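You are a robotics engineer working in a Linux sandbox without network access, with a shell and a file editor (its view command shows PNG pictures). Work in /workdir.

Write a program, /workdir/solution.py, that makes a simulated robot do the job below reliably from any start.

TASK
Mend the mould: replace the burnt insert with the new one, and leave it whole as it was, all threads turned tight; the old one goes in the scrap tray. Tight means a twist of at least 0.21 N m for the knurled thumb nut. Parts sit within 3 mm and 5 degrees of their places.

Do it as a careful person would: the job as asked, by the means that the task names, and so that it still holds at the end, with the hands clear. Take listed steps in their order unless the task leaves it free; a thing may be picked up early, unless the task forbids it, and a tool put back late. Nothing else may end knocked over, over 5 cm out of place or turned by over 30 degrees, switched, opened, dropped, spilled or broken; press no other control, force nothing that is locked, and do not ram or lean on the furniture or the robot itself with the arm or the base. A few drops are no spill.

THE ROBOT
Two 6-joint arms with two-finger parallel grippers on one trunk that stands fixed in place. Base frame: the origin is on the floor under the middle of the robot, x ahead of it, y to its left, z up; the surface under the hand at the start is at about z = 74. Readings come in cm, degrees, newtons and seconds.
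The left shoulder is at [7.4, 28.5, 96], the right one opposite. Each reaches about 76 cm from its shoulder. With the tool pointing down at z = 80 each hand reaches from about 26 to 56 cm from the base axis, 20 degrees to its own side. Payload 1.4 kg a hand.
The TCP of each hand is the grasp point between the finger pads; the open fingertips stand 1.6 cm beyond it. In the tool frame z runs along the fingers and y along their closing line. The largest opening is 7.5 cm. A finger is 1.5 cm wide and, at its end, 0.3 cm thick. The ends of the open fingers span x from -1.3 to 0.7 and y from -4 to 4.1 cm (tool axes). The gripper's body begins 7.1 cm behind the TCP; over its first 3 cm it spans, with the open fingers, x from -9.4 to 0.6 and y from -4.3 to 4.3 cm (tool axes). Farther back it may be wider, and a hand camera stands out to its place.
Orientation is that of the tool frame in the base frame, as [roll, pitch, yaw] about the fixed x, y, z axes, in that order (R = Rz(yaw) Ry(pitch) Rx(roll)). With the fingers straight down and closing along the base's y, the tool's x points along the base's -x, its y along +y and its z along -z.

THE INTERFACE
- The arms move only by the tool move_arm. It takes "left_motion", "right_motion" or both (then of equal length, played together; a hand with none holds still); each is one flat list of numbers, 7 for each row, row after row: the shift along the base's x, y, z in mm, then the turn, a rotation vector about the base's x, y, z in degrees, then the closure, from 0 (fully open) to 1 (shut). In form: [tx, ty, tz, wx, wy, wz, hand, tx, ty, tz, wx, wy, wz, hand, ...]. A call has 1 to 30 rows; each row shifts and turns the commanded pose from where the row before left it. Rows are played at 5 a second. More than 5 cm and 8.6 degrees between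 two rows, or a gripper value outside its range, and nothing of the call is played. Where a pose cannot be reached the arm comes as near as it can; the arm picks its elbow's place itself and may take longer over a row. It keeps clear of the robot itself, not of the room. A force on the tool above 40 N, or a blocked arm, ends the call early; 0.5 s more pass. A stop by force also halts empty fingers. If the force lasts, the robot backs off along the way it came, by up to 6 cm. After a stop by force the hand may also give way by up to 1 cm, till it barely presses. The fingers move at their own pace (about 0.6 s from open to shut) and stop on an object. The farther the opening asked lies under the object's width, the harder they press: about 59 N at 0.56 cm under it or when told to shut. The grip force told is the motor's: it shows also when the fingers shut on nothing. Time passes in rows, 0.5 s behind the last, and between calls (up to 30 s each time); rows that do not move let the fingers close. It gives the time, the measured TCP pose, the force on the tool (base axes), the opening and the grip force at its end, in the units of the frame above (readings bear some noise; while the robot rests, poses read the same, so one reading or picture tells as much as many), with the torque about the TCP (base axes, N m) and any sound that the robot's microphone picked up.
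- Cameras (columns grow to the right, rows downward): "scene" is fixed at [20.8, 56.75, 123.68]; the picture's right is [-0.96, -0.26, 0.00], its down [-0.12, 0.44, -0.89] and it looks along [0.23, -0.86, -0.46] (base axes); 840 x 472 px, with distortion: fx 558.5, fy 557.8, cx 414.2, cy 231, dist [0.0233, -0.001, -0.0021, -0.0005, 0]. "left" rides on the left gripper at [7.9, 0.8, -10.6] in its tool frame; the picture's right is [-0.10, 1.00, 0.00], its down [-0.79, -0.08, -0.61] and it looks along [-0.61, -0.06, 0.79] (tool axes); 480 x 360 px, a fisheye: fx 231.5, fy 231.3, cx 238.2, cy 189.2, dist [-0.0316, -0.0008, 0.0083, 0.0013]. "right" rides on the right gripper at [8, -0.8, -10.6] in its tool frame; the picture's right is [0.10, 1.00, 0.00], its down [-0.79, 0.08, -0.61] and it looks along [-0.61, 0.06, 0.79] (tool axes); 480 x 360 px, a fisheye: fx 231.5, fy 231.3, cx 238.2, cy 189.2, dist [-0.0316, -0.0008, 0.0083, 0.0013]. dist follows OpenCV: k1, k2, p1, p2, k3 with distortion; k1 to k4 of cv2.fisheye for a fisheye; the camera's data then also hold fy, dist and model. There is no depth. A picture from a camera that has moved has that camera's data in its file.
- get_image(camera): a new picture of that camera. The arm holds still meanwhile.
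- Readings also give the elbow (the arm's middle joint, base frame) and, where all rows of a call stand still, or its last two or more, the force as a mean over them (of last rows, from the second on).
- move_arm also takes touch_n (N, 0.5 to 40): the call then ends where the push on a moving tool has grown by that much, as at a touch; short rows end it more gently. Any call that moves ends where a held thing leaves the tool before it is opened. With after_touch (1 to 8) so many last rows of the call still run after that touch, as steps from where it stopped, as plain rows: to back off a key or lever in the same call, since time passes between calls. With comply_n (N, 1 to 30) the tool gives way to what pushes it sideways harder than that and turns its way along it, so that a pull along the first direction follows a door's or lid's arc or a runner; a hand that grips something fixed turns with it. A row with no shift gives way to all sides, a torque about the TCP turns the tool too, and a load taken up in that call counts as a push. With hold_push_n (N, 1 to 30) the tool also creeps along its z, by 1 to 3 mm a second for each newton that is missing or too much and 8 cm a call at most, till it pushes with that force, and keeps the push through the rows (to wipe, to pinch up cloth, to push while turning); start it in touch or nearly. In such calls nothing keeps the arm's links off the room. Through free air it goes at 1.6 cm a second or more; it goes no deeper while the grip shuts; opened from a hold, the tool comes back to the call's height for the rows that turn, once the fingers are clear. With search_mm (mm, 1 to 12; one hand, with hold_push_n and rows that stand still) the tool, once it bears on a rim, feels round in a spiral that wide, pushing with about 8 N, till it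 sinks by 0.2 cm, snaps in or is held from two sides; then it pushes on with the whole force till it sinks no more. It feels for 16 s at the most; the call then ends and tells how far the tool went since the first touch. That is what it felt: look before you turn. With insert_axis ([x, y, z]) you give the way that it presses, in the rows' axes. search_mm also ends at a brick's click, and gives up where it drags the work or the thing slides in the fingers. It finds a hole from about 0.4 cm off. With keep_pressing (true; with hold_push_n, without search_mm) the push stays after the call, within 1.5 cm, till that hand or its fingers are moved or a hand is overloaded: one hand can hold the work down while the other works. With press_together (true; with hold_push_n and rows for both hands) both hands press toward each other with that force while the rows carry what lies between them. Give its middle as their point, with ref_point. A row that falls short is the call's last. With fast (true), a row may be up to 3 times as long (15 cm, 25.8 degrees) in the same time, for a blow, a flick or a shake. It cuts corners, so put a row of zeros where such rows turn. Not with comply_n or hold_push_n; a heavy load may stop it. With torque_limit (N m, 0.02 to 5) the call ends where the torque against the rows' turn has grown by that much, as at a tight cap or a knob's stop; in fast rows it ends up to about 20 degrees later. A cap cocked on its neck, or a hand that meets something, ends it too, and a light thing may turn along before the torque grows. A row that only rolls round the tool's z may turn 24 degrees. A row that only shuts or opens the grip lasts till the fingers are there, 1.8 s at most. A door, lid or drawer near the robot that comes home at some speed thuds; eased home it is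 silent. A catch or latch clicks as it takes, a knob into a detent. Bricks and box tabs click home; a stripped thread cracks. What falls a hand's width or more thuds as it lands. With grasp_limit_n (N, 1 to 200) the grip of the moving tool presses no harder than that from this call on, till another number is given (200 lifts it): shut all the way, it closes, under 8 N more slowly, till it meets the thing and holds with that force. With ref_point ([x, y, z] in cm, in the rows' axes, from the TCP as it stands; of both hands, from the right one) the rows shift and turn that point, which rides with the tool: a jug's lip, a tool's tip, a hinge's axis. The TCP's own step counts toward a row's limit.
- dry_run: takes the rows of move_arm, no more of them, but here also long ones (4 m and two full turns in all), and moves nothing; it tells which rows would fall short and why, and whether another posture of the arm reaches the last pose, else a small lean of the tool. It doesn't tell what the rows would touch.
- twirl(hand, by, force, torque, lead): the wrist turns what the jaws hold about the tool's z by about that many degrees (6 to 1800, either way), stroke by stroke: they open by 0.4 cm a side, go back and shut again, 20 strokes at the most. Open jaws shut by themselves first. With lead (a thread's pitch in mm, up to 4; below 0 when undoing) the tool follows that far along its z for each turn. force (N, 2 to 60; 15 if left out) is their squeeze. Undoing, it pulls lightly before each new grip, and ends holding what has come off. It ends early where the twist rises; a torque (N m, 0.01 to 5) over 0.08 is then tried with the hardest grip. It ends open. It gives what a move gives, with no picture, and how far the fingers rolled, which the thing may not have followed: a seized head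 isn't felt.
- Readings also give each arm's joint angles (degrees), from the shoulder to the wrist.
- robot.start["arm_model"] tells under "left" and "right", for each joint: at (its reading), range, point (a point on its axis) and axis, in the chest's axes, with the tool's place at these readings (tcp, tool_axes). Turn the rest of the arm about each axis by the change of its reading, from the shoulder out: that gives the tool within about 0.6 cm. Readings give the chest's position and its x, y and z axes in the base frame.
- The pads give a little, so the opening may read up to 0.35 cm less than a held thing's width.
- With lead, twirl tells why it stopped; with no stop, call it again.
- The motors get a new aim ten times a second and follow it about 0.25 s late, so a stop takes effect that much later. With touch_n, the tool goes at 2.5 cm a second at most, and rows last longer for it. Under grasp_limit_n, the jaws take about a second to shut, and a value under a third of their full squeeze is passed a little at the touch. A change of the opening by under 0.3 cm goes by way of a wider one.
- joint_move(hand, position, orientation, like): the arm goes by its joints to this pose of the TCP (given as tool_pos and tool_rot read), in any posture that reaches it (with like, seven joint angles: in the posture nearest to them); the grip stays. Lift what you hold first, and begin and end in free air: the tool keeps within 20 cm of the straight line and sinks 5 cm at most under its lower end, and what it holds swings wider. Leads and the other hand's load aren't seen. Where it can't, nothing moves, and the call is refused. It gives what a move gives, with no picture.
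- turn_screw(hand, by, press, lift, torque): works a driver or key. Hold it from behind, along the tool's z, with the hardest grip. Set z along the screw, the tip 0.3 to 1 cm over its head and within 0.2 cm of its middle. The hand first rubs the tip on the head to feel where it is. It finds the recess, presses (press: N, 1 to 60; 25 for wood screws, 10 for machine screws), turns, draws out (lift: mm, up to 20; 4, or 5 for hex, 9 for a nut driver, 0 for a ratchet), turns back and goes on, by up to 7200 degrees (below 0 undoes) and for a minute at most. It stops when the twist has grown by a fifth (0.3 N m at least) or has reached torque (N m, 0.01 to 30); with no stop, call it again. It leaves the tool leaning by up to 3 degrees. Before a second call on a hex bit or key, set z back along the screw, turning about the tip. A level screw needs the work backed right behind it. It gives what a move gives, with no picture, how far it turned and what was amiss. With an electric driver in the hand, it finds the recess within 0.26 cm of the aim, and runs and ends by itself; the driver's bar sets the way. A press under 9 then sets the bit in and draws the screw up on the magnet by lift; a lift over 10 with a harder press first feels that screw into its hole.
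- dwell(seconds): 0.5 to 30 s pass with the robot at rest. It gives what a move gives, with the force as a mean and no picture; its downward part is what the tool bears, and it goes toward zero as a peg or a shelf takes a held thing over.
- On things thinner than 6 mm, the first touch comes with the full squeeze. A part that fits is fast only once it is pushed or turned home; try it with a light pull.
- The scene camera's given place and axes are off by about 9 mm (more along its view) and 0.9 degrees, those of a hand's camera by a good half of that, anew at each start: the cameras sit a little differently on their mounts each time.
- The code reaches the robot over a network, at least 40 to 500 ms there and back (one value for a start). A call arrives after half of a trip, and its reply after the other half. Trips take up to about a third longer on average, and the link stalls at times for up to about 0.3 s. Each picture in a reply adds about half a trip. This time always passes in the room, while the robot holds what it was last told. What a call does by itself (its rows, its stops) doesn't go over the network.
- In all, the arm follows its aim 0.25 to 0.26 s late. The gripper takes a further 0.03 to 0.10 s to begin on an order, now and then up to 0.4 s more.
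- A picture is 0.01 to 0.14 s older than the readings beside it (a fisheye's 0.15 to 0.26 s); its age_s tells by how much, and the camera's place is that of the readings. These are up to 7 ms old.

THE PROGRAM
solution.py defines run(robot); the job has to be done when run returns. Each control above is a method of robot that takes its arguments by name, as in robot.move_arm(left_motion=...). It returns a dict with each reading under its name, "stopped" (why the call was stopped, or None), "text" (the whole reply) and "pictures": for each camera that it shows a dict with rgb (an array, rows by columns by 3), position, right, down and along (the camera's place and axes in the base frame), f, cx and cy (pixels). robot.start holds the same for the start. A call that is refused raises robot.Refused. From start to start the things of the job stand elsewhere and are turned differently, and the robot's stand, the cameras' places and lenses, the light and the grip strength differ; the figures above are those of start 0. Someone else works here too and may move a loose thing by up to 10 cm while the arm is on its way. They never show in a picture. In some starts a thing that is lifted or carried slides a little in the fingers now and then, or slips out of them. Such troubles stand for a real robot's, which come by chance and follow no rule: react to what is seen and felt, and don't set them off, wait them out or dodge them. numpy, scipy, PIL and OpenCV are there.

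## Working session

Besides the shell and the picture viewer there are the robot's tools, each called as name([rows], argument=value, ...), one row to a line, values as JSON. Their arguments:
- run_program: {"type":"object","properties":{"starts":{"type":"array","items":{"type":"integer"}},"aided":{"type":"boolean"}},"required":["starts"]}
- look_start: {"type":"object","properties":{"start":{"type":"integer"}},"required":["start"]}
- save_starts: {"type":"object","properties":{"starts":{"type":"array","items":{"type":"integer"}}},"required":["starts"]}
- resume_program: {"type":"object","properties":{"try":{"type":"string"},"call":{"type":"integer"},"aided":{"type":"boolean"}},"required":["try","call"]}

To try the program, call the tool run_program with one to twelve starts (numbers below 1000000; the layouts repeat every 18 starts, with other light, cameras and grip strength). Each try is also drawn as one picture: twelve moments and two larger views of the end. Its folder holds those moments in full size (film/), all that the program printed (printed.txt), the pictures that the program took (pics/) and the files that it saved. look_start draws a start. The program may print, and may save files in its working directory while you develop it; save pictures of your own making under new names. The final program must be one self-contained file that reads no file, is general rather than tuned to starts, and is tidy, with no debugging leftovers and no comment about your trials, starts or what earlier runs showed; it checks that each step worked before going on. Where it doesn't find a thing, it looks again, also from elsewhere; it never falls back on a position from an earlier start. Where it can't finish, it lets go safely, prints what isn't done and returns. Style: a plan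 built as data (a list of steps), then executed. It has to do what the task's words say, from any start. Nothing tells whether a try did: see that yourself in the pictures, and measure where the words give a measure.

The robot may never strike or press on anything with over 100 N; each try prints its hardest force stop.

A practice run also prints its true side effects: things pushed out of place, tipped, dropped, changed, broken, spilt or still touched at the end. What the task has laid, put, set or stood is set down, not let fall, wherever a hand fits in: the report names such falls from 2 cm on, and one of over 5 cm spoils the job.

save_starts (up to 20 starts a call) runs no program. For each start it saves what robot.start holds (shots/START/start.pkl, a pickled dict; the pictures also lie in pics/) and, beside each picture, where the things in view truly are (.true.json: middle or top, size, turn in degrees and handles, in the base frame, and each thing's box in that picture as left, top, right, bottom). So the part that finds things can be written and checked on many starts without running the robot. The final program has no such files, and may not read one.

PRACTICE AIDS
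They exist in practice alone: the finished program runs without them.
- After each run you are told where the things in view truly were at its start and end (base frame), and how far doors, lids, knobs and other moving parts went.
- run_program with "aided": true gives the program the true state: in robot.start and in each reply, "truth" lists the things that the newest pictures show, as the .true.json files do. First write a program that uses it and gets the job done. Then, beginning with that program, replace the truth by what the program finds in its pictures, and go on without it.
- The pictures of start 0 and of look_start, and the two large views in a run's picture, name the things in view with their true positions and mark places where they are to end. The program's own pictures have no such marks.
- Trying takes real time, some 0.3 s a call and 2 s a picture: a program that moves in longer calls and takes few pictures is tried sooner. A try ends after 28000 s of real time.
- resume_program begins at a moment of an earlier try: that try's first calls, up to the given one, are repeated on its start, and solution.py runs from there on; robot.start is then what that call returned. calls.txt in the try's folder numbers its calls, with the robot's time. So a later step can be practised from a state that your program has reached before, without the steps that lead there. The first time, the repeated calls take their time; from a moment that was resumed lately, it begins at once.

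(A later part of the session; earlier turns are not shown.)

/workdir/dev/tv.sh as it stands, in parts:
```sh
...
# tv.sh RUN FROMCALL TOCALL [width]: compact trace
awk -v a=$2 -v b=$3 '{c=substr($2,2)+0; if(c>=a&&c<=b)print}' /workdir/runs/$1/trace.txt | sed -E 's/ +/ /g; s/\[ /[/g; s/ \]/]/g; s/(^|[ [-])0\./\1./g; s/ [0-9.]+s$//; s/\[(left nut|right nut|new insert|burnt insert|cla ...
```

run_program(starts=[109,110,112,113,114,116,117,119,120,121,122,125], aided=true)

```text
start 109: the program ran to its end; ended at 1540 s after 594 calls; force stops 0; side effects: none; picture: runs/013_start109/film.png
truly, at the start (base frame, cm): insert middle [44.4, -4.5, 78.0], turned -90.0 degrees; insert middle [38.0, -33.5, 76.0], turned 32.0 degrees; insert middle [44.4, -19.5, 78.0], turned -90.0 degrees; insert middle [50.6, -4.5, 78.0], turned 90.0 degrees; insert middle [50.6, -12.0, 78.0], turned 90.0 degrees; insert middle [50.6, -19.5, 78.0], turned 90.0 degrees; clamp bar middle [47.5, -12.0, 80.3], turned -90.0 degrees; knurled thumb nut middle [47.5, 0.8, 80.1], turned -90.0 degrees; knurled thumb nut middle [47.5, -24.8, 80.1], turned -90.0 degrees; burnt insert middle [44.4, -12.0, 78.0], turned -90.0 degrees; mould scrap top [43.5, 13.3, 74.4], turned 20.0 degrees; jaw pad middle [25.5, 13.0, 75.7], turned -87.0 degrees; scrap tray middle [43.5, 13.3, 75.5], turned 20.0 degrees
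truly, at the end (base frame, cm): insert middle [44.4, -4.5, 78.0], turned -90.0 degrees; insert middle [44.4, -12.0, 78.0], turned -90.0 degrees; insert middle [44.3, -19.5, 78.0], turned -90.0 degrees; insert middle [50.6, -4.5, 78.0], turned 90.0 degrees; insert middle [50.6, -12.0, 78.0], turned 90.0 degrees; insert middle [50.6, -19.5, 78.0], turned 90.0 degrees; clamp bar middle [47.4, -12.0, 80.3], turned -90.0 degrees; knurled thumb nut middle [47.5, 0.8, 80.1], turned -97.0 degrees; knurled thumb nut middle [47.5, -24.8, 80.1], turned -92.0 degrees; burnt insert middle [43.6, 13.5, 76.4], turned -39.0 degrees; mould scrap top [43.5, 13.3, 74.4], turned 20.0 degrees; jaw pad middle [25.5, 13.0, 75.7], turned -87.0 degrees; scrap tray middle [43.5, 13.3, 75.5], turned 20.0 degrees; lock pin middle [34.0, 68.1, 75.6], turned -90.0 degrees; black-tipped post strap middle [45.3, -65.5, 75.9], turned 0.0 degrees
Trying to put the clamp bar back: the clamp bar slipped out of the fingers.
Trying to put the clamp bar back: the clamp bar has been moved.
Trying to put the clamp bar back: the clamp bar does not go into its place.
The left nut is turned with 0.46 N m.
The right nut is turned with 0.51 N m.
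done

start 110: the program ran to its end; ended at 1005 s after 422 calls; force stops 0; side effects: none; picture: runs/013_start110/film.png
truly, at the start (base frame, cm): insert middle [44.4, 0.5, 78.0], turned -90.0 degrees; insert middle [33.9, -30.6, 76.0], turned 74.0 degrees; insert middle [44.4, -14.5, 78.0], turned -90.0 degrees; insert middle [50.6, 0.5, 78.0], turned 90.0 degrees; insert middle [50.6, -7.0, 78.0], turned 90.0 degrees; insert middle [50.6, -14.5, 78.0], turned 90.0 degrees; clamp bar middle [47.5, -7.0, 80.3], turned -90.0 degrees; knurled thumb nut middle [47.5, 5.8, 80.1], turned -90.0 degrees; knurled thumb nut middle [47.5, -19.8, 80.1], turned -90.0 degrees; burnt insert middle [44.4, -7.0, 78.0], turned -90.0 degrees; mould scrap top [44.4, 20.6, 74.4], turned -54.0 degrees; black-tipped post strap middle [45.3, -60.5, 75.9], turned 0.0 degrees; pasted negative plate middle [45.3, -68.5, 81.6], turned 0.0 degrees; jaw pad middle [25.5, 18.0, 75.7], turned -87.0 degrees; pasted negative plate middle [45.3, -72.1, 81.6], turned 0.0 degrees; lock pin middle [34.0, 73.1, 75.6], turned -90.0 degrees
truly, at the end (base frame, cm): insert middle [44.4, 0.5, 78.0], turned -90.0 degrees; insert middle [44.4, -7.0, 78.0], turned -90.0 degrees; insert middle [44.4, -14.5, 78.0], turned -90.0 degrees; insert middle [50.6, 0.5, 78.0], turned 90.0 degrees; insert middle [50.6, -7.0, 78.0], turned 90.0 degrees; insert middle [50.6, -14.5, 78.0], turned 90.0 degrees; clamp bar middle [47.5, -7.1, 80.3], turned -90.0 degrees; knurled thumb nut middle [47.5, 5.8, 80.1], turned -97.0 degrees; knurled thumb nut middle [47.5, -19.8, 80.1], turned -101.0 degrees; burnt insert middle [44.4, 20.5, 76.4], turned -9.0 degrees; mould scrap top [44.4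, 20.6, 74.4], turned -54.0 degrees; jaw pad middle [25.5, 18.0, 75.7], turned -87.0 degrees; scrap tray middle [44.4, 20.6, 75.5], turned -54.0 degrees; black-tipped post strap middle [45.3, -60.5, 75.9], turned 0.0 degrees; pasted negative plate middle [45.3, -68.5, 81.6], turned 0.0 degrees
The left nut is turned with 0.48 N m.
The right nut is turned with 0.47 N m.
done

start 112: the program ran to its end; ended at 961 s after 429 calls; force stops 0; side effects: none; picture: runs/013_start112/film.png
truly, at the start (base frame, cm): insert middle [44.4, 0.5, 78.0], turned -90.0 degrees; insert middle [27.5, -11.8, 76.0], turned -57.0 degrees; insert middle [44.4, -14.5, 78.0], turned -90.0 degrees; insert middle [50.6, 0.5, 78.0], turned 90.0 degrees; insert middle [50.6, -7.0, 78.0], turned 90.0 degrees; insert middle [50.6, -14.5, 78.0], turned 90.0 degrees; clamp bar middle [47.5, -7.0, 80.3], turned -90.0 degrees; knurled thumb nut middle [47.5, 5.8, 80.1], turned -90.0 degrees; knurled thumb nut middle [47.5, -19.8, 80.1], turned -90.0 degrees; burnt insert middle [44.4, -7.0, 78.0], turned -90.0 degrees; mould scrap top [49.1, 24.0, 74.4], turned -128.0 degrees; jaw pad middle [25.5, 18.0, 75.7], turned -87.0 degrees; scrap tray middle [49.1, 24.0, 75.5], turned -128.0 degrees; leaflet middle [74.2, -13.0, 87.3], turned -90.0 degrees
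truly, at the end (base frame, cm): insert middle [44.4, 0.5, 78.0], turned -90.0 degrees; insert middle [44.5, -7.0, 78.0], turned -90.0 degrees; insert middle [44.4, -14.5, 78.0], turned -90.0 degrees; insert middle [50.6, 0.5, 78.0], turned 90.0 degrees; insert middle [50.6, -7.0, 78.0], turned 90.0 degrees; insert middle [50.6, -14.5, 78.0], turned 90.0 degrees; clamp bar middle [47.4, -7.0, 80.3], turned -90.0 degrees; knurled thumb nut middle [47.5, 5.8, 80.1], turned -106.0 degrees; knurled thumb nut middle [47.5, -19.8, 80.1], turned -5.0 degrees; burnt insert middle [49.2, 23.9, 76.4], turned -9.0 degrees; mould scrap top [49.1, 24.0, 74.4], turned -128.0 degrees; jaw pad middle [25.5, 18.0, 75.7], turned -87.0 degrees; scrap tray middle [49.1, 24.0, 75.5], turned -128.0 degrees; black-tipped post strap middle [45.3, -60.5, 75.9], turned 0.0 degrees; pasted negative plate middle [45.3, -68.5, 81.6], turned 0.0 degrees
Trying to fit the new insert: the new insert has been moved.
Trying to screw the left nut tight: the left nut has left its stud.
The left nut is turned with 0.46 N m.
The right nut is turned with 0.53 N m.
done

start 113: the program ran to its end; ended at 858 s after 377 calls; force stops 0; side effects: none; picture: runs/013_start113/film.png
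truly, at the start (base frame, cm): insert middle [44.4, 0.5, 78.0], turned -90.0 degrees; insert middle [34.4, -25.0, 76.0], turned 161.0 degrees; insert middle [44.4, -14.5, 78.0], turned -90.0 degrees; insert middle [50.6, 0.5, 78.0], turned 90.0 degrees; insert middle [50.6, -7.0, 78.0], turned 90.0 degrees; insert middle [50.6, -14.5, 78.0], turned 90.0 degrees; clamp bar middle [47.5, -7.0, 80.3], turned -90.0 degrees; knurled thumb nut middle [47.5, 5.8, 80.1], turned -90.0 degrees; knurled thumb nut middle [47.5, -19.8, 80.1], turned -90.0 degrees; burnt insert middle [44.4, -7.0, 78.0], turned -90.0 degrees; mould scrap top [48.4, 24.8, 74.4], turned -113.0 degrees; jaw pad middle [25.5, 18.0, 75.7], turned -87.0 degrees; scrap tray middle [48.4, 24.8, 75.5], turned -113.0 degrees
truly, at the end (base frame, cm): insert middle [44.4, 0.5, 78.0], turned -90.0 degrees; insert middle [44.3, -7.1, 78.0], turned -90.0 degrees; insert middle [44.4, -14.5, 78.0], turned -90.0 degrees; insert middle [50.6, 0.5, 78.0], turned 90.0 degrees; insert middle [50.6, -7.0, 78.0], turned 90.0 degrees; insert middle [50.6, -14.5, 78.0], turned 90.0 degrees; clamp bar middle [47.6, -7.0, 80.3], turned -90.0 degrees; knurled thumb nut middle [47.5, 5.8, 80.1], turned -85.0 degrees; knurled thumb nut middle [47.5, -19.8, 80.1], turned -101.0 degrees; burnt insert middle [48.8, 24.6, 76.4], turned -24.0 degrees; mould scrap top [48.4, 24.8, 74.4], turned -113.0 degrees; jaw pad middle [25.5, 18.0, 75.7], turned -87.0 degrees; scrap tray middle [48.4, 24.8, 75.5], turned -113.0 degrees; black-tipped post strap middle [45.3, -60.5, 75.9], turned 0.0 degrees; pasted negative plate middle [45.3, -68.5, 81.6], turned 0.0 degrees
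The left nut is turned with 0.48 N m.
The right nut is turned with 0.51 N m.
done

start 114: the program ran to its end; ended at 826 s after 342 calls; force stops 1, the hardest at 112 N; side effects: none; picture: runs/013_start114/film.png
truly, at the start (base frame, cm): insert middle [44.4, 5.5, 78.0], turned -90.0 degrees; insert middle [52.1, -25.7, 76.0], turned 160.0 degrees; insert middle [44.4, -9.5, 78.0], turned -90.0 degrees; insert middle [50.6, 5.5, 78.0], turned 90.0 degrees; insert middle [50.6, -2.0, 78.0], turned 90.0 degrees; insert middle [50.6, -9.5, 78.0], turned 90.0 degrees; clamp bar middle [47.5, -2.0, 80.3], turned -90.0 degrees; knurled thumb nut middle [47.5, 10.8, 80.1], turned -90.0 degrees; knurled thumb nut middle [47.5, -14.8, 80.1], turned -90.0 degrees; burnt insert middle [44.4, -2.0, 78.0], turned -90.0 degrees; mould scrap top [39.0, 20.3, 74.4], turned -93.0 degrees; jaw pad middle [25.5, 23.0, 75.7], turned -87.0 degrees; scrap tray middle [39.0, 20.3, 75.5], turned -93.0 degrees
truly, at the end (base frame, cm): insert middle [44.4, 5.5, 78.0], turned -90.0 degrees; insert middle [44.4, -2.1, 78.0], turned -90.0 degrees; insert middle [44.3, -9.5, 78.0], turned -90.0 degrees; insert middle [50.6, 5.5, 78.0], turned 90.0 degrees; insert middle [50.6, -2.0, 78.0], turned 90.0 degrees; insert middle [50.6, -9.5, 78.0], turned 90.0 degrees; clamp bar middle [26.6, -5.9, 76.0], turned -99.0 degrees; knurled thumb nut middle [51.1, 19.6, 75.0], turned -60.0 degrees; burnt insert middle [38.7, 20.5, 76.4], turned -18.0 degrees; mould scrap top [39.0, 20.3, 74.4], turned -93.0 degrees; jaw pad middle [25.5, 23.0, 75.7], turned -87.0 degrees; scrap tray middle [39.0, 20.3, 75.5], turned -93.0 degrees; black-tipped post strap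 middle [45.3, -55.5, 75.9], turned 0.0 degrees; pasted negative plate middle [45.3, -63.5, 81.6], turned 0.0 degrees; pasted negative plate middle [45.3, -67.1, 81.6], turned 0.0 degrees; pasted negative plate middle [45.3, -70.7, 81.6], turned 0.0 degrees
Trying to fit the new insert: the right arm stopped in row 13 (right hand): the force on the tool passed its limit at 112 N (the readings are from after the stop); the commanded pose is now the measured one.
Trying to fit the new insert: the new insert slipped out of the fingers.
Trying to fit the new insert: the right arm could not reach its goal.
Trying to put the clamp bar back: the fingers met something on the way down to the clamp bar.
Trying to put the clamp bar back: the fingers met something on the way down to the clamp bar.
Trying to put the clamp bar back: the fingers met something on the way down to the clamp bar.
Trying to put the clamp bar back: the fingers met something on the way down to the clamp bar.
Trying to put the clamp bar back: the fingers met something on the way down to the clamp bar.
Trying to put the clamp bar back: the fingers met something on the way down to the clamp bar.
FAILED at put the clamp bar back

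start 116: the program ran to its end; ended at 780 s after 295 calls; force stops 0; side effects: none; picture: runs/013_start116/film.png
truly, at the start (base frame, cm): insert middle [44.4, -4.5, 78.0], turned -90.0 degrees; insert middle [42.1, -34.0, 76.0], turned 64.0 degrees; insert middle [44.4, -19.5, 78.0], turned -90.0 degrees; insert middle [50.6, -4.5, 78.0], turned 90.0 degrees; insert middle [50.6, -12.0, 78.0], turned 90.0 degrees; insert middle [50.6, -19.5, 78.0], turned 90.0 degrees; clamp bar middle [47.5, -12.0, 80.3], turned -90.0 degrees; knurled thumb nut middle [47.5, 0.8, 80.1], turned -90.0 degrees; knurled thumb nut middle [47.5, -24.8, 80.1], turned -90.0 degrees; burnt insert middle [44.4, -12.0, 78.0], turned -90.0 degrees; mould scrap top [57.2, 14.5, 74.4], turned -80.0 degrees; jaw pad middle [25.5, 13.0, 75.7], turned -87.0 degrees; leaflet middle [67.8, -18.0, 87.3], turned -95.0 degrees; scrap tray middle [57.2, 14.5, 75.5], turned -80.0 degrees
truly, at the end (base frame, cm): insert middle [44.4, -4.5, 78.0], turned -90.0 degrees; insert middle [44.4, -12.0, 78.0], turned -90.0 degrees; insert middle [44.4, -19.5, 78.0], turned -90.0 degrees; insert middle [50.6, -4.5, 78.0], turned 90.0 degrees; insert middle [50.6, -12.0, 78.0], turned 90.0 degrees; insert middle [50.6, -19.5, 78.0], turned 90.0 degrees; clamp bar middle [47.5, -11.9, 80.3], turned -91.0 degrees; knurled thumb nut middle [37.1, 7.9, 75.0], turned 4.0 degrees; knurled thumb nut middle [31.5, -25.0, 75.5], turned -161.0 degrees; burnt insert middle [56.8, 14.5, 76.4], turned 100.0 degrees; mould scrap top [57.2, 14.5, 74.4], turned -80.0 degrees; jaw pad middle [25.5, 13.0, 75.7], turned -87.0 degrees; scrap tray middle [57.2, 14.5, 75.5], turned -80.0 degrees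; jaw pad middle [44.5, 68.5, 75.7], turned -90.0 degrees; black-tipped post strap middle [45.3, -65.5, 75.9], turned 0.0 degrees
Trying to fit the new insert: the new insert has been moved.
Trying to fit the new insert: the new insert slipped out of the fingers.
Trying to put the clamp bar back: the clamp bar slipped out of the fingers.
Trying to screw the left nut tight: no hand can move the left nut from where it is.
Trying to screw the left nut tight: no hand can move the left nut from where it is.
Trying to screw the left nut tight: no hand can move the left nut from where it is.
Trying to screw the left nut tight: no hand can move the left nut from where it is.
Trying to screw the left nut tight: no hand can move the left nut from where it is.
Trying to screw the left nut tight: no hand can move the left nut from where it is.
FAILED at screw the left nut tight

start 117: the program ran to its end; ended at 958 s after 412 calls; force stops 0; side effects: none; picture: runs/013_start117/film.png
truly, at the start (base frame, cm): insert middle [44.4, -9.5, 78.0], turned -90.0 degrees; insert middle [29.1, -36.0, 76.0], turned 31.0 degrees; insert middle [44.4, -24.5, 78.0], turned -90.0 degrees; insert middle [50.6, -9.5, 78.0], turned 90.0 degrees; insert middle [50.6, -17.0, 78.0], turned 90.0 degrees; insert middle [50.6, -24.5, 78.0], turned 90.0 degrees; clamp bar middle [47.5, -17.0, 80.3], turned -90.0 degrees; knurled thumb nut middle [47.5, -4.2, 80.1], turned -90.0 degrees; knurled thumb nut middle [47.5, -29.8, 80.1], turned -90.0 degrees; burnt insert middle [44.4, -17.0, 78.0], turned -90.0 degrees; mould scrap top [50.4, 15.1, 74.4], turned -65.0 degrees; jaw pad middle [25.5, 8.0, 75.7], turned -87.0 degrees; scrap tray middle [50.4, 15.1, 75.5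], turned -65.0 degrees; leaflet middle [72.2, -29.8, 87.3], turned -100.0 degrees
truly, at the end (base frame, cm): insert middle [44.4, -9.5, 78.0], turned -90.0 degrees; insert middle [44.4, -17.0, 78.0], turned -90.0 degrees; insert middle [44.4, -24.5, 78.0], turned -90.0 degrees; insert middle [50.6, -9.5, 78.0], turned 90.0 degrees; insert middle [50.6, -17.0, 78.0], turned 90.0 degrees; insert middle [50.6, -24.5, 78.0], turned 90.0 degrees; clamp bar middle [47.4, -17.0, 80.3], turned -90.0 degrees; knurled thumb nut middle [47.5, -4.2, 80.1], turned -90.0 degrees; knurled thumb nut middle [47.5, -29.8, 80.1], turned -96.0 degrees; burnt insert middle [50.4, 15.3, 76.4], turned -113.0 degrees; mould scrap top [50.4, 15.1, 74.4], turned -65.0 degrees; jaw pad middle [25.5, 8.0, 75.7], turned -87.0 degrees; scrap tray middle [50.4, 15.1, 75.5], turned -65.0 degrees; jaw pad middle [44.5, 63.5, 75.7], turned -90.0 degrees; gripper jaw middle [54.0, 63.5, 78.6], turned -90.0 degrees
Trying to put the clamp bar back: the clamp bar slipped out of the fingers.
The left nut is turned with 0.46 N m.
The right nut is turned with 0.54 N m.
done

start 119: the program ran to its end; ended at 1150 s after 507 calls; force stops 0; side effects: none; picture: runs/013_start119/film.png
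truly, at the start (base frame, cm): insert middle [44.4, -4.5, 78.0], turned -90.0 degrees; insert middle [28.1, -24.0, 76.0], turned 139.0 degrees; insert middle [44.4, -19.5, 78.0], turned -90.0 degrees; insert middle [50.6, -4.5, 78.0], turned 90.0 degrees; insert middle [50.6, -12.0, 78.0], turned 90.0 degrees; insert middle [50.6, -19.5, 78.0], turned 90.0 degrees; clamp bar middle [47.5, -12.0, 80.3], turned -90.0 degrees; knurled thumb nut middle [47.5, 0.8, 80.1], turned -90.0 degrees; knurled thumb nut middle [47.5, -24.8, 80.1], turned -90.0 degrees; burnt insert middle [44.4, -12.0, 78.0], turned -90.0 degrees; mould scrap top [51.4, 12.0, 74.4], turned 117.0 degrees; jaw pad middle [25.5, 13.0, 75.7], turned -87.0 degrees; scrap tray middle [51.4, 12.0, 75.5], turned 117.0 degrees
truly, at the end (base frame, cm): insert middle [44.4, -4.5, 78.0], turned -90.0 degrees; insert middle [44.4, -12.0, 78.0], turned -90.0 degrees; insert middle [44.4, -19.5, 78.0], turned -90.0 degrees; insert middle [50.6, -4.5, 78.0], turned 90.0 degrees; insert middle [50.6, -12.0, 78.0], turned 90.0 degrees; insert middle [50.6, -19.5, 78.0], turned 90.0 degrees; clamp bar middle [47.5, -12.1, 80.3], turned -90.0 degrees; knurled thumb nut middle [47.5, 0.8, 80.1], turned -96.0 degrees; knurled thumb nut middle [47.5, -24.8, 80.1], turned -4.0 degrees; burnt insert middle [51.5, 11.6, 76.4], turned -109.0 degrees; mould scrap top [51.4, 12.0, 74.4], turned 117.0 degrees; jaw pad middle [25.5, 13.0, 75.7], turned -87.0 degrees; scrap tray middle [51.4, 12.0, 75.5], turned 117.0 degrees; lock pin middle [34.0, 68.1, 75.6], turned -90.0 degrees; black-tipped post strap middle [45.3, -65.5, 75.9], turned 0.0 degrees; jaw pad middle [44.5, 68.5, 75.7], turned -90.0 degrees
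Trying to put the clamp bar back: the clamp bar does not sit in its place.
The left nut is turned with 0.48 N m.
The right nut is turned with 0.54 N m.
done

start 120: the program ran to its end; ended at 899 s after 396 calls; force stops 0; side effects: none; picture: runs/013_start120/film.png
truly, at the start (base frame, cm): insert middle [44.4, -4.5, 78.0], turned -90.0 degrees; insert middle [43.0, -32.7, 76.0], turned -2.0 degrees; insert middle [44.4, -19.5, 78.0], turned -90.0 degrees; insert middle [50.6, -4.5, 78.0], turned 90.0 degrees; insert middle [50.6, -12.0, 78.0], turned 90.0 degrees; insert middle [50.6, -19.5, 78.0], turned 90.0 degrees; clamp bar middle [47.5, -12.0, 80.3], turned -90.0 degrees; knurled thumb nut middle [47.5, 0.8, 80.1], turned -90.0 degrees; knurled thumb nut middle [47.5, -24.8, 80.1], turned -90.0 degrees; burnt insert middle [44.4, -12.0, 78.0], turned -90.0 degrees; mould scrap top [42.4, 12.2, 74.4], turned -80.0 degrees; jaw pad middle [25.5, 13.0, 75.7], turned -87.0 degrees; scrap tray middle [42.4, 12.2, 75.5], turned -80.0 degrees
truly, at the end (base frame, cm): insert middle [44.4, -4.5, 78.0], turned -90.0 degrees; insert middle [44.4, -12.0, 78.0], turned -90.0 degrees; insert middle [44.4, -19.5, 78.0], turned -90.0 degrees; insert middle [50.6, -4.5, 78.0], turned 90.0 degrees; insert middle [50.6, -12.0, 78.0], turned 90.0 degrees; insert middle [50.6, -19.5, 78.0], turned 90.0 degrees; clamp bar middle [47.6, -11.9, 80.3], turned -90.0 degrees; knurled thumb nut middle [47.5, 0.8, 80.1], turned -137.0 degrees; knurled thumb nut middle [47.5, -24.8, 80.1], turned -103.0 degrees; burnt insert middle [41.9, 12.3, 76.4], turned -36.0 degrees; mould scrap top [42.4, 12.2, 74.4], turned -80.0 degrees; jaw pad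 middle [25.5, 13.0, 75.7], turned -87.0 degrees; scrap tray middle [42.4, 12.2, 75.5], turned -80.0 degrees; black-tipped post strap middle [45.3, -65.5, 75.9], turned 0.0 degrees
The left nut is turned with 0.60 N m.
The right nut is turned with 0.60 N m.
done

start 121: the program ran to its end; ended at 512 s after 222 calls; force stops 0; side effects: none; picture: runs/013_start121/film.png
truly, at the start (base frame, cm): insert middle [44.4, 5.5, 78.0], turned -90.0 degrees; insert middle [33.0, -1.9, 76.0], turned 51.0 degrees; insert middle [44.4, -9.5, 78.0], turned -90.0 degrees; insert middle [50.6, 5.5, 78.0], turned 90.0 degrees; insert middle [50.6, -2.0, 78.0], turned 90.0 degrees; insert middle [50.6, -9.5, 78.0], turned 90.0 degrees; clamp bar middle [47.5, -2.0, 80.3], turned -90.0 degrees; knurled thumb nut middle [47.5, 10.8, 80.1], turned -90.0 degrees; knurled thumb nut middle [47.5, -14.8, 80.1], turned -90.0 degrees; burnt insert middle [44.4, -2.0, 78.0], turned -90.0 degrees; mould scrap top [40.1, 27.0, 74.4], turned -111.0 degrees; jaw pad middle [25.5, 23.0, 75.7], turned -87.0 degrees; scrap tray middle [40.1, 27.0, 75.5], turned -111.0 degrees; pasted negative plate middle [45.3, -63.5, 81.6], turned 0.0 degrees; black-tipped post strap middle [45.3, -55.5, 75.9], turned 0.0 degrees; pasted negative plate middle [45.3, -67.1, 81.6], turned 0.0 degrees
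truly, at the end (base frame, cm): insert middle [44.4, 5.5, 78.0], turned -90.0 degrees; insert middle [44.5, -2.0, 78.0], turned -90.0 degrees; insert middle [44.4, -9.5, 78.0], turned -90.0 degrees; insert middle [50.6, 5.5, 78.0], turned 90.0 degrees; insert middle [50.6, -2.0, 78.0], turned 90.0 degrees; insert middle [50.6, -9.5, 78.0], turned 90.0 degrees; clamp bar middle [25.8, -8.7, 76.0], turned -75.0 degrees; knurled thumb nut middle [51.1, 20.0, 75.0], turned -57.0 degrees; knurled thumb nut middle [48.4, -23.9, 75.0], turned -64.0 degrees; burnt insert middle [40.2, 27.3, 76.4], turned -36.0 degrees; mould scrap top [40.1, 27.0, 74.4], turned -111.0 degrees; jaw pad middle [25.5, 23.0, 75.7], turned -87.0 degrees; scrap tray middle [40.1, 27.0, 75.5], turned -111.0 degrees; black-tipped post strap middle [45.3, -55.5, 75.9], turned 0.0 degrees; pasted negative plate middle [45.3, -63.5, 81.6], turned 0.0 degrees; pasted negative plate middle [45.3, -67.1, 81.6], turned 0.0 degrees
Trying to fit the new insert: the new insert does not sit in its place.
Trying to fit the new insert: no hand can move the new insert from where it is.
Trying to fit the new insert: no hand can move the new insert from where it is.
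Trying to fit the new insert: no hand can move the new insert from where it is.
Trying to fit the new insert: no hand can move the new insert from where it is.
Trying to fit the new insert: no hand can move the new insert from where it is.
FAILED at fit the new insert

start 122: the program ran to its end; ended at 916 s after 377 calls; force stops 0; side effects: none; picture: runs/013_start122/film.png
truly, at the start (base frame, cm): insert middle [44.4, 0.5, 78.0], turned -90.0 degrees; insert middle [39.6, -25.5, 76.0], turned -127.0 degrees; insert middle [44.4, -14.5, 78.0], turned -90.0 degrees; insert middle [50.6, 0.5, 78.0], turned 90.0 degrees; insert middle [50.6, -7.0, 78.0], turned 90.0 degrees; insert middle [50.6, -14.5, 78.0], turned 90.0 degrees; clamp bar middle [47.5, -7.0, 80.3], turned -90.0 degrees; knurled thumb nut middle [47.5, 5.8, 80.1], turned -90.0 degrees; knurled thumb nut middle [47.5, -19.8, 80.1], turned -90.0 degrees; burnt insert middle [44.4, -7.0, 78.0], turned -90.0 degrees; mould scrap top [47.4, 22.1, 74.4], turned -104.0 degrees; jaw pad middle [25.5, 18.0, 75.7], turned -87.0 degrees; scrap tray middle [47.4, 22.1, 75.5], turned -104.0 degrees
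truly, at the end (base frame, cm): insert middle [44.4, 0.5, 78.0], turned -90.0 degrees; insert middle [44.3, -7.1, 78.0], turned -90.0 degrees; insert middle [44.4, -14.5, 78.0], turned -90.0 degrees; insert middle [50.6, 0.5, 78.0], turned 90.0 degrees; insert middle [50.6, -7.0, 78.0], turned 90.0 degrees; insert middle [50.6, -14.5, 78.0], turned 90.0 degrees; clamp bar middle [47.4, -7.0, 80.3], turned -90.0 degrees; knurled thumb nut middle [47.5, 5.8, 80.1], turned -104.0 degrees; knurled thumb nut middle [47.5, -19.8, 80.1], turned -106.0 degrees; burnt insert middle [47.5, 22.5, 76.4], turned -14.0 degrees; mould scrap top [47.4, 22.1, 74.4], turned -104.0 degrees; jaw pad middle [25.5, 18.0, 75.7], turned -87.0 degrees; scrap tray middle [47.4, 22.1, 75.5], turned -104.0 degrees; black-tipped post strap middle [45.3, -60.5, 75.9], turned 0.0 degrees; pasted negative plate middle [45.3, -68.5, 81.6], turned 0.0 degrees
The left nut is turned with 0.53 N m.
The right nut is turned with 0.52 N m.
done

start 125: the program ran to its end; ended at 1054 s after 440 calls; force stops 0; side effects: none; picture: runs/013_start125/film.png
truly, at the start (base frame, cm): insert middle [49.4, -9.5, 78.0], turned -90.0 degrees; insert middle [39.7, -41.9, 76.0], turned 12.0 degrees; insert middle [49.4, -24.5, 78.0], turned -90.0 degrees; insert middle [55.6, -9.5, 78.0], turned 90.0 degrees; insert middle [55.6, -17.0, 78.0], turned 90.0 degrees; insert middle [55.6, -24.5, 78.0], turned 90.0 degrees; clamp bar middle [52.5, -17.0, 80.3], turned -90.0 degrees; knurled thumb nut middle [52.5, -4.2, 80.1], turned -90.0 degrees; knurled thumb nut middle [52.5, -29.8, 80.1], turned -90.0 degrees; burnt insert middle [49.4, -17.0, 78.0], turned -90.0 degrees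; mould scrap top [54.7, 13.5, 74.4], turned -102.0 degrees; jaw pad middle [30.5, 8.0, 75.7], turned -87.0 degrees; scrap tray middle [54.7, 13.5, 75.5], turned -102.0 degrees
truly, at the end (base frame, cm): insert middle [49.4, -9.5, 78.0], turned -90.0 degrees; insert middle [49.4, -17.0, 78.0], turned -90.0 degrees; insert middle [49.4, -24.5, 78.0], turned -90.0 degrees; insert middle [55.6, -9.5, 78.0], turned 90.0 degrees; insert middle [55.6, -17.0, 78.0], turned 90.0 degrees; insert middle [55.6, -24.5, 78.0], turned 90.0 degrees; clamp bar middle [52.5, -17.0, 80.3], turned -90.0 degrees; knurled thumb nut middle [52.5, -4.2, 80.1], turned 3.0 degrees; knurled thumb nut middle [52.5, -29.8, 80.1], turned -146.0 degrees; burnt insert middle [53.5, 13.7, 76.4], turned 78.0 degrees; mould scrap top [54.7, 13.5, 74.4], turned -102.0 degrees; jaw pad middle [30.5, 8.0, 75.7], turned -87.0 degrees; scrap tray middle [54.7, 13.5, 75.5], turned -102.0 degrees; jaw pad middle [49.5, 63.5, 75.7], turned -90.0 degrees
The left nut is turned with 0.46 N m.
The right nut is turned with 0.53 N m.
done
```

```bash
cd /workdir/dev; for s in 109 110 112 113 114 116 117 119 120 121 122 125; do echo "== $s"; grep -E "STEP|TROUBLE|seated" ../runs/013_start$s/trace.txt | sed -E 's/^ *[0-9.]+ //; s/ +/ /g; s/STEP ([0-9]).*/S\1/; s/.*seated -> (T|F).*/\1/; s/TROUBLE the //' | cut -c1-44 | tr '\n' '|' | sed 's/F|/F/g'; echo; done
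```

```text
== 109
c0 S0|c37 S1|c95 S2|c155 S3|c171 S4|c189 S5|T|c224 S6|c234 clamp bar slipped out of the fingers|c243 clamp bar has been moved|FFFFFFFFFFFFFFFFFFFFFFFFFFFFFFFFc413 clamp bar does not go into its place|FT|c444 S7|FFFFT|c523 S8|T|c593 S9|
== 110
c0 S0|c37 S1|c95 S2|c155 S3|c171 S4|c189 S5|FFFT|c231 S6|FFFFFT|c273 S7|FT|c347 S8|T|c421 S9|
== 112
c0 S0|c37 S1|c95 S2|c154 S3|c170 S4|c188 S5|c192 new insert has been moved|FFFFT|c233 S6|FT|c257 S7|T|c281 left nut has left its stud|T|c351 S8|T|c428 S9|
== 113
c0 S0|c37 S1|c95 S2|c153 S3|c171 S4|c189 S5|T|c215 S6|FT|c240 S7|T|c308 S8|T|c376 S9|
== 114
c0 S0|c37 S1|c95 S2|c153 S3|c169 S4|c187 S5|Fc210 right arm stopped in row 13 (right hand|c211 new insert slipped out of the fingers|c212 right arm could not reach its goal|c215 S6|c235 fingers met something on the way down t|c256 fingers met something on the way down t|c277 fingers met something on the way down t|c298 fingers met something on the way down t|c319 fingers met something on the way down t|c340 fingers met something on the way down t|
== 116
c0 S0|c37 S1|c95 S2|c166 S3|c181 S4|c217 S5|c221 new insert has been moved|c232 new insert slipped out of the fingers|T|c257 S6|c269 clamp bar slipped out of the fingers|FT|c294 S7|c294 TROUBLE no hand can move the left nut f|c294 TROUBLE no hand can move the left nut f|c294 TROUBLE no hand can move the left nut f|c294 TROUBLE no hand can move the left nut f|c294 TROUBLE no hand can move the left nut f|c294 TROUBLE no hand can move the left nut f|
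== 117
c0 S0|c37 S1|c96 S2|c153 S3|c168 S4|c201 S5|T|c237 S6|c246 clamp bar slipped out of the fingers|FT|c272 S7|T|c339 S8|T|c411 S9|
== 119
c0 S0|c37 S1|c97 S2|c157 S3|c173 S4|c208 S5|FT|c251 S6|FFFFFFFFT|c300 clamp bar does not sit in its place|FFFFFFFFFFFT|c359 S7|FT|c437 S8|T|c506 S9|
== 120
c0 S0|c37 S1|c95 S2|c163 S3|c179 S4|c196 S5|T|c217 S6|FT|c238 S7|T|c325 S8|T|c395 S9|
== 121
c0 S0|c37 S1|c95 S2|c154 S3|c176 S4|c194 S5|T|c217 new insert does not sit in its place|c221 TROUBLE no hand can move the new insert|c221 TROUBLE no hand can move the new insert|c221 TROUBLE no hand can move the new insert|c221 TROUBLE no hand can move the new insert|c221 TROUBLE no hand can move the new insert|
== 122
c0 S0|c37 S1|c95 S2|c154 S3|c170 S4|c190 S5|FFT|c213 S6|FT|c238 S7|FT|c308 S8|T|c376 S9|
== 125
c0 S0|c37 S1|c95 S2|c172 S3|c187 S4|c221 S5|T|c256 S6|FT|c285 S7|FT|c369 S8|T|c439 S9|
```

```bash
cd /workdir/dev; wc -l src/*.py; ls ../runs | tail -20
```

```text
  107 src/10_geometry.py
  235 src/20_vision.py
  164 src/30_shapes.py
  269 src/40_arm.py
  267 src/50_scene.py
  326 src/60_moves.py
  271 src/70_job.py
 1639 total
011_start3
011_start7
012_start0
012_start10
012_start15
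012_start16
012_start3
012_start7
013_start109
013_start110
013_start112
013_start113
013_start114
013_start116
013_start117
013_start119
013_start120
013_start121
013_start122
013_start125
```

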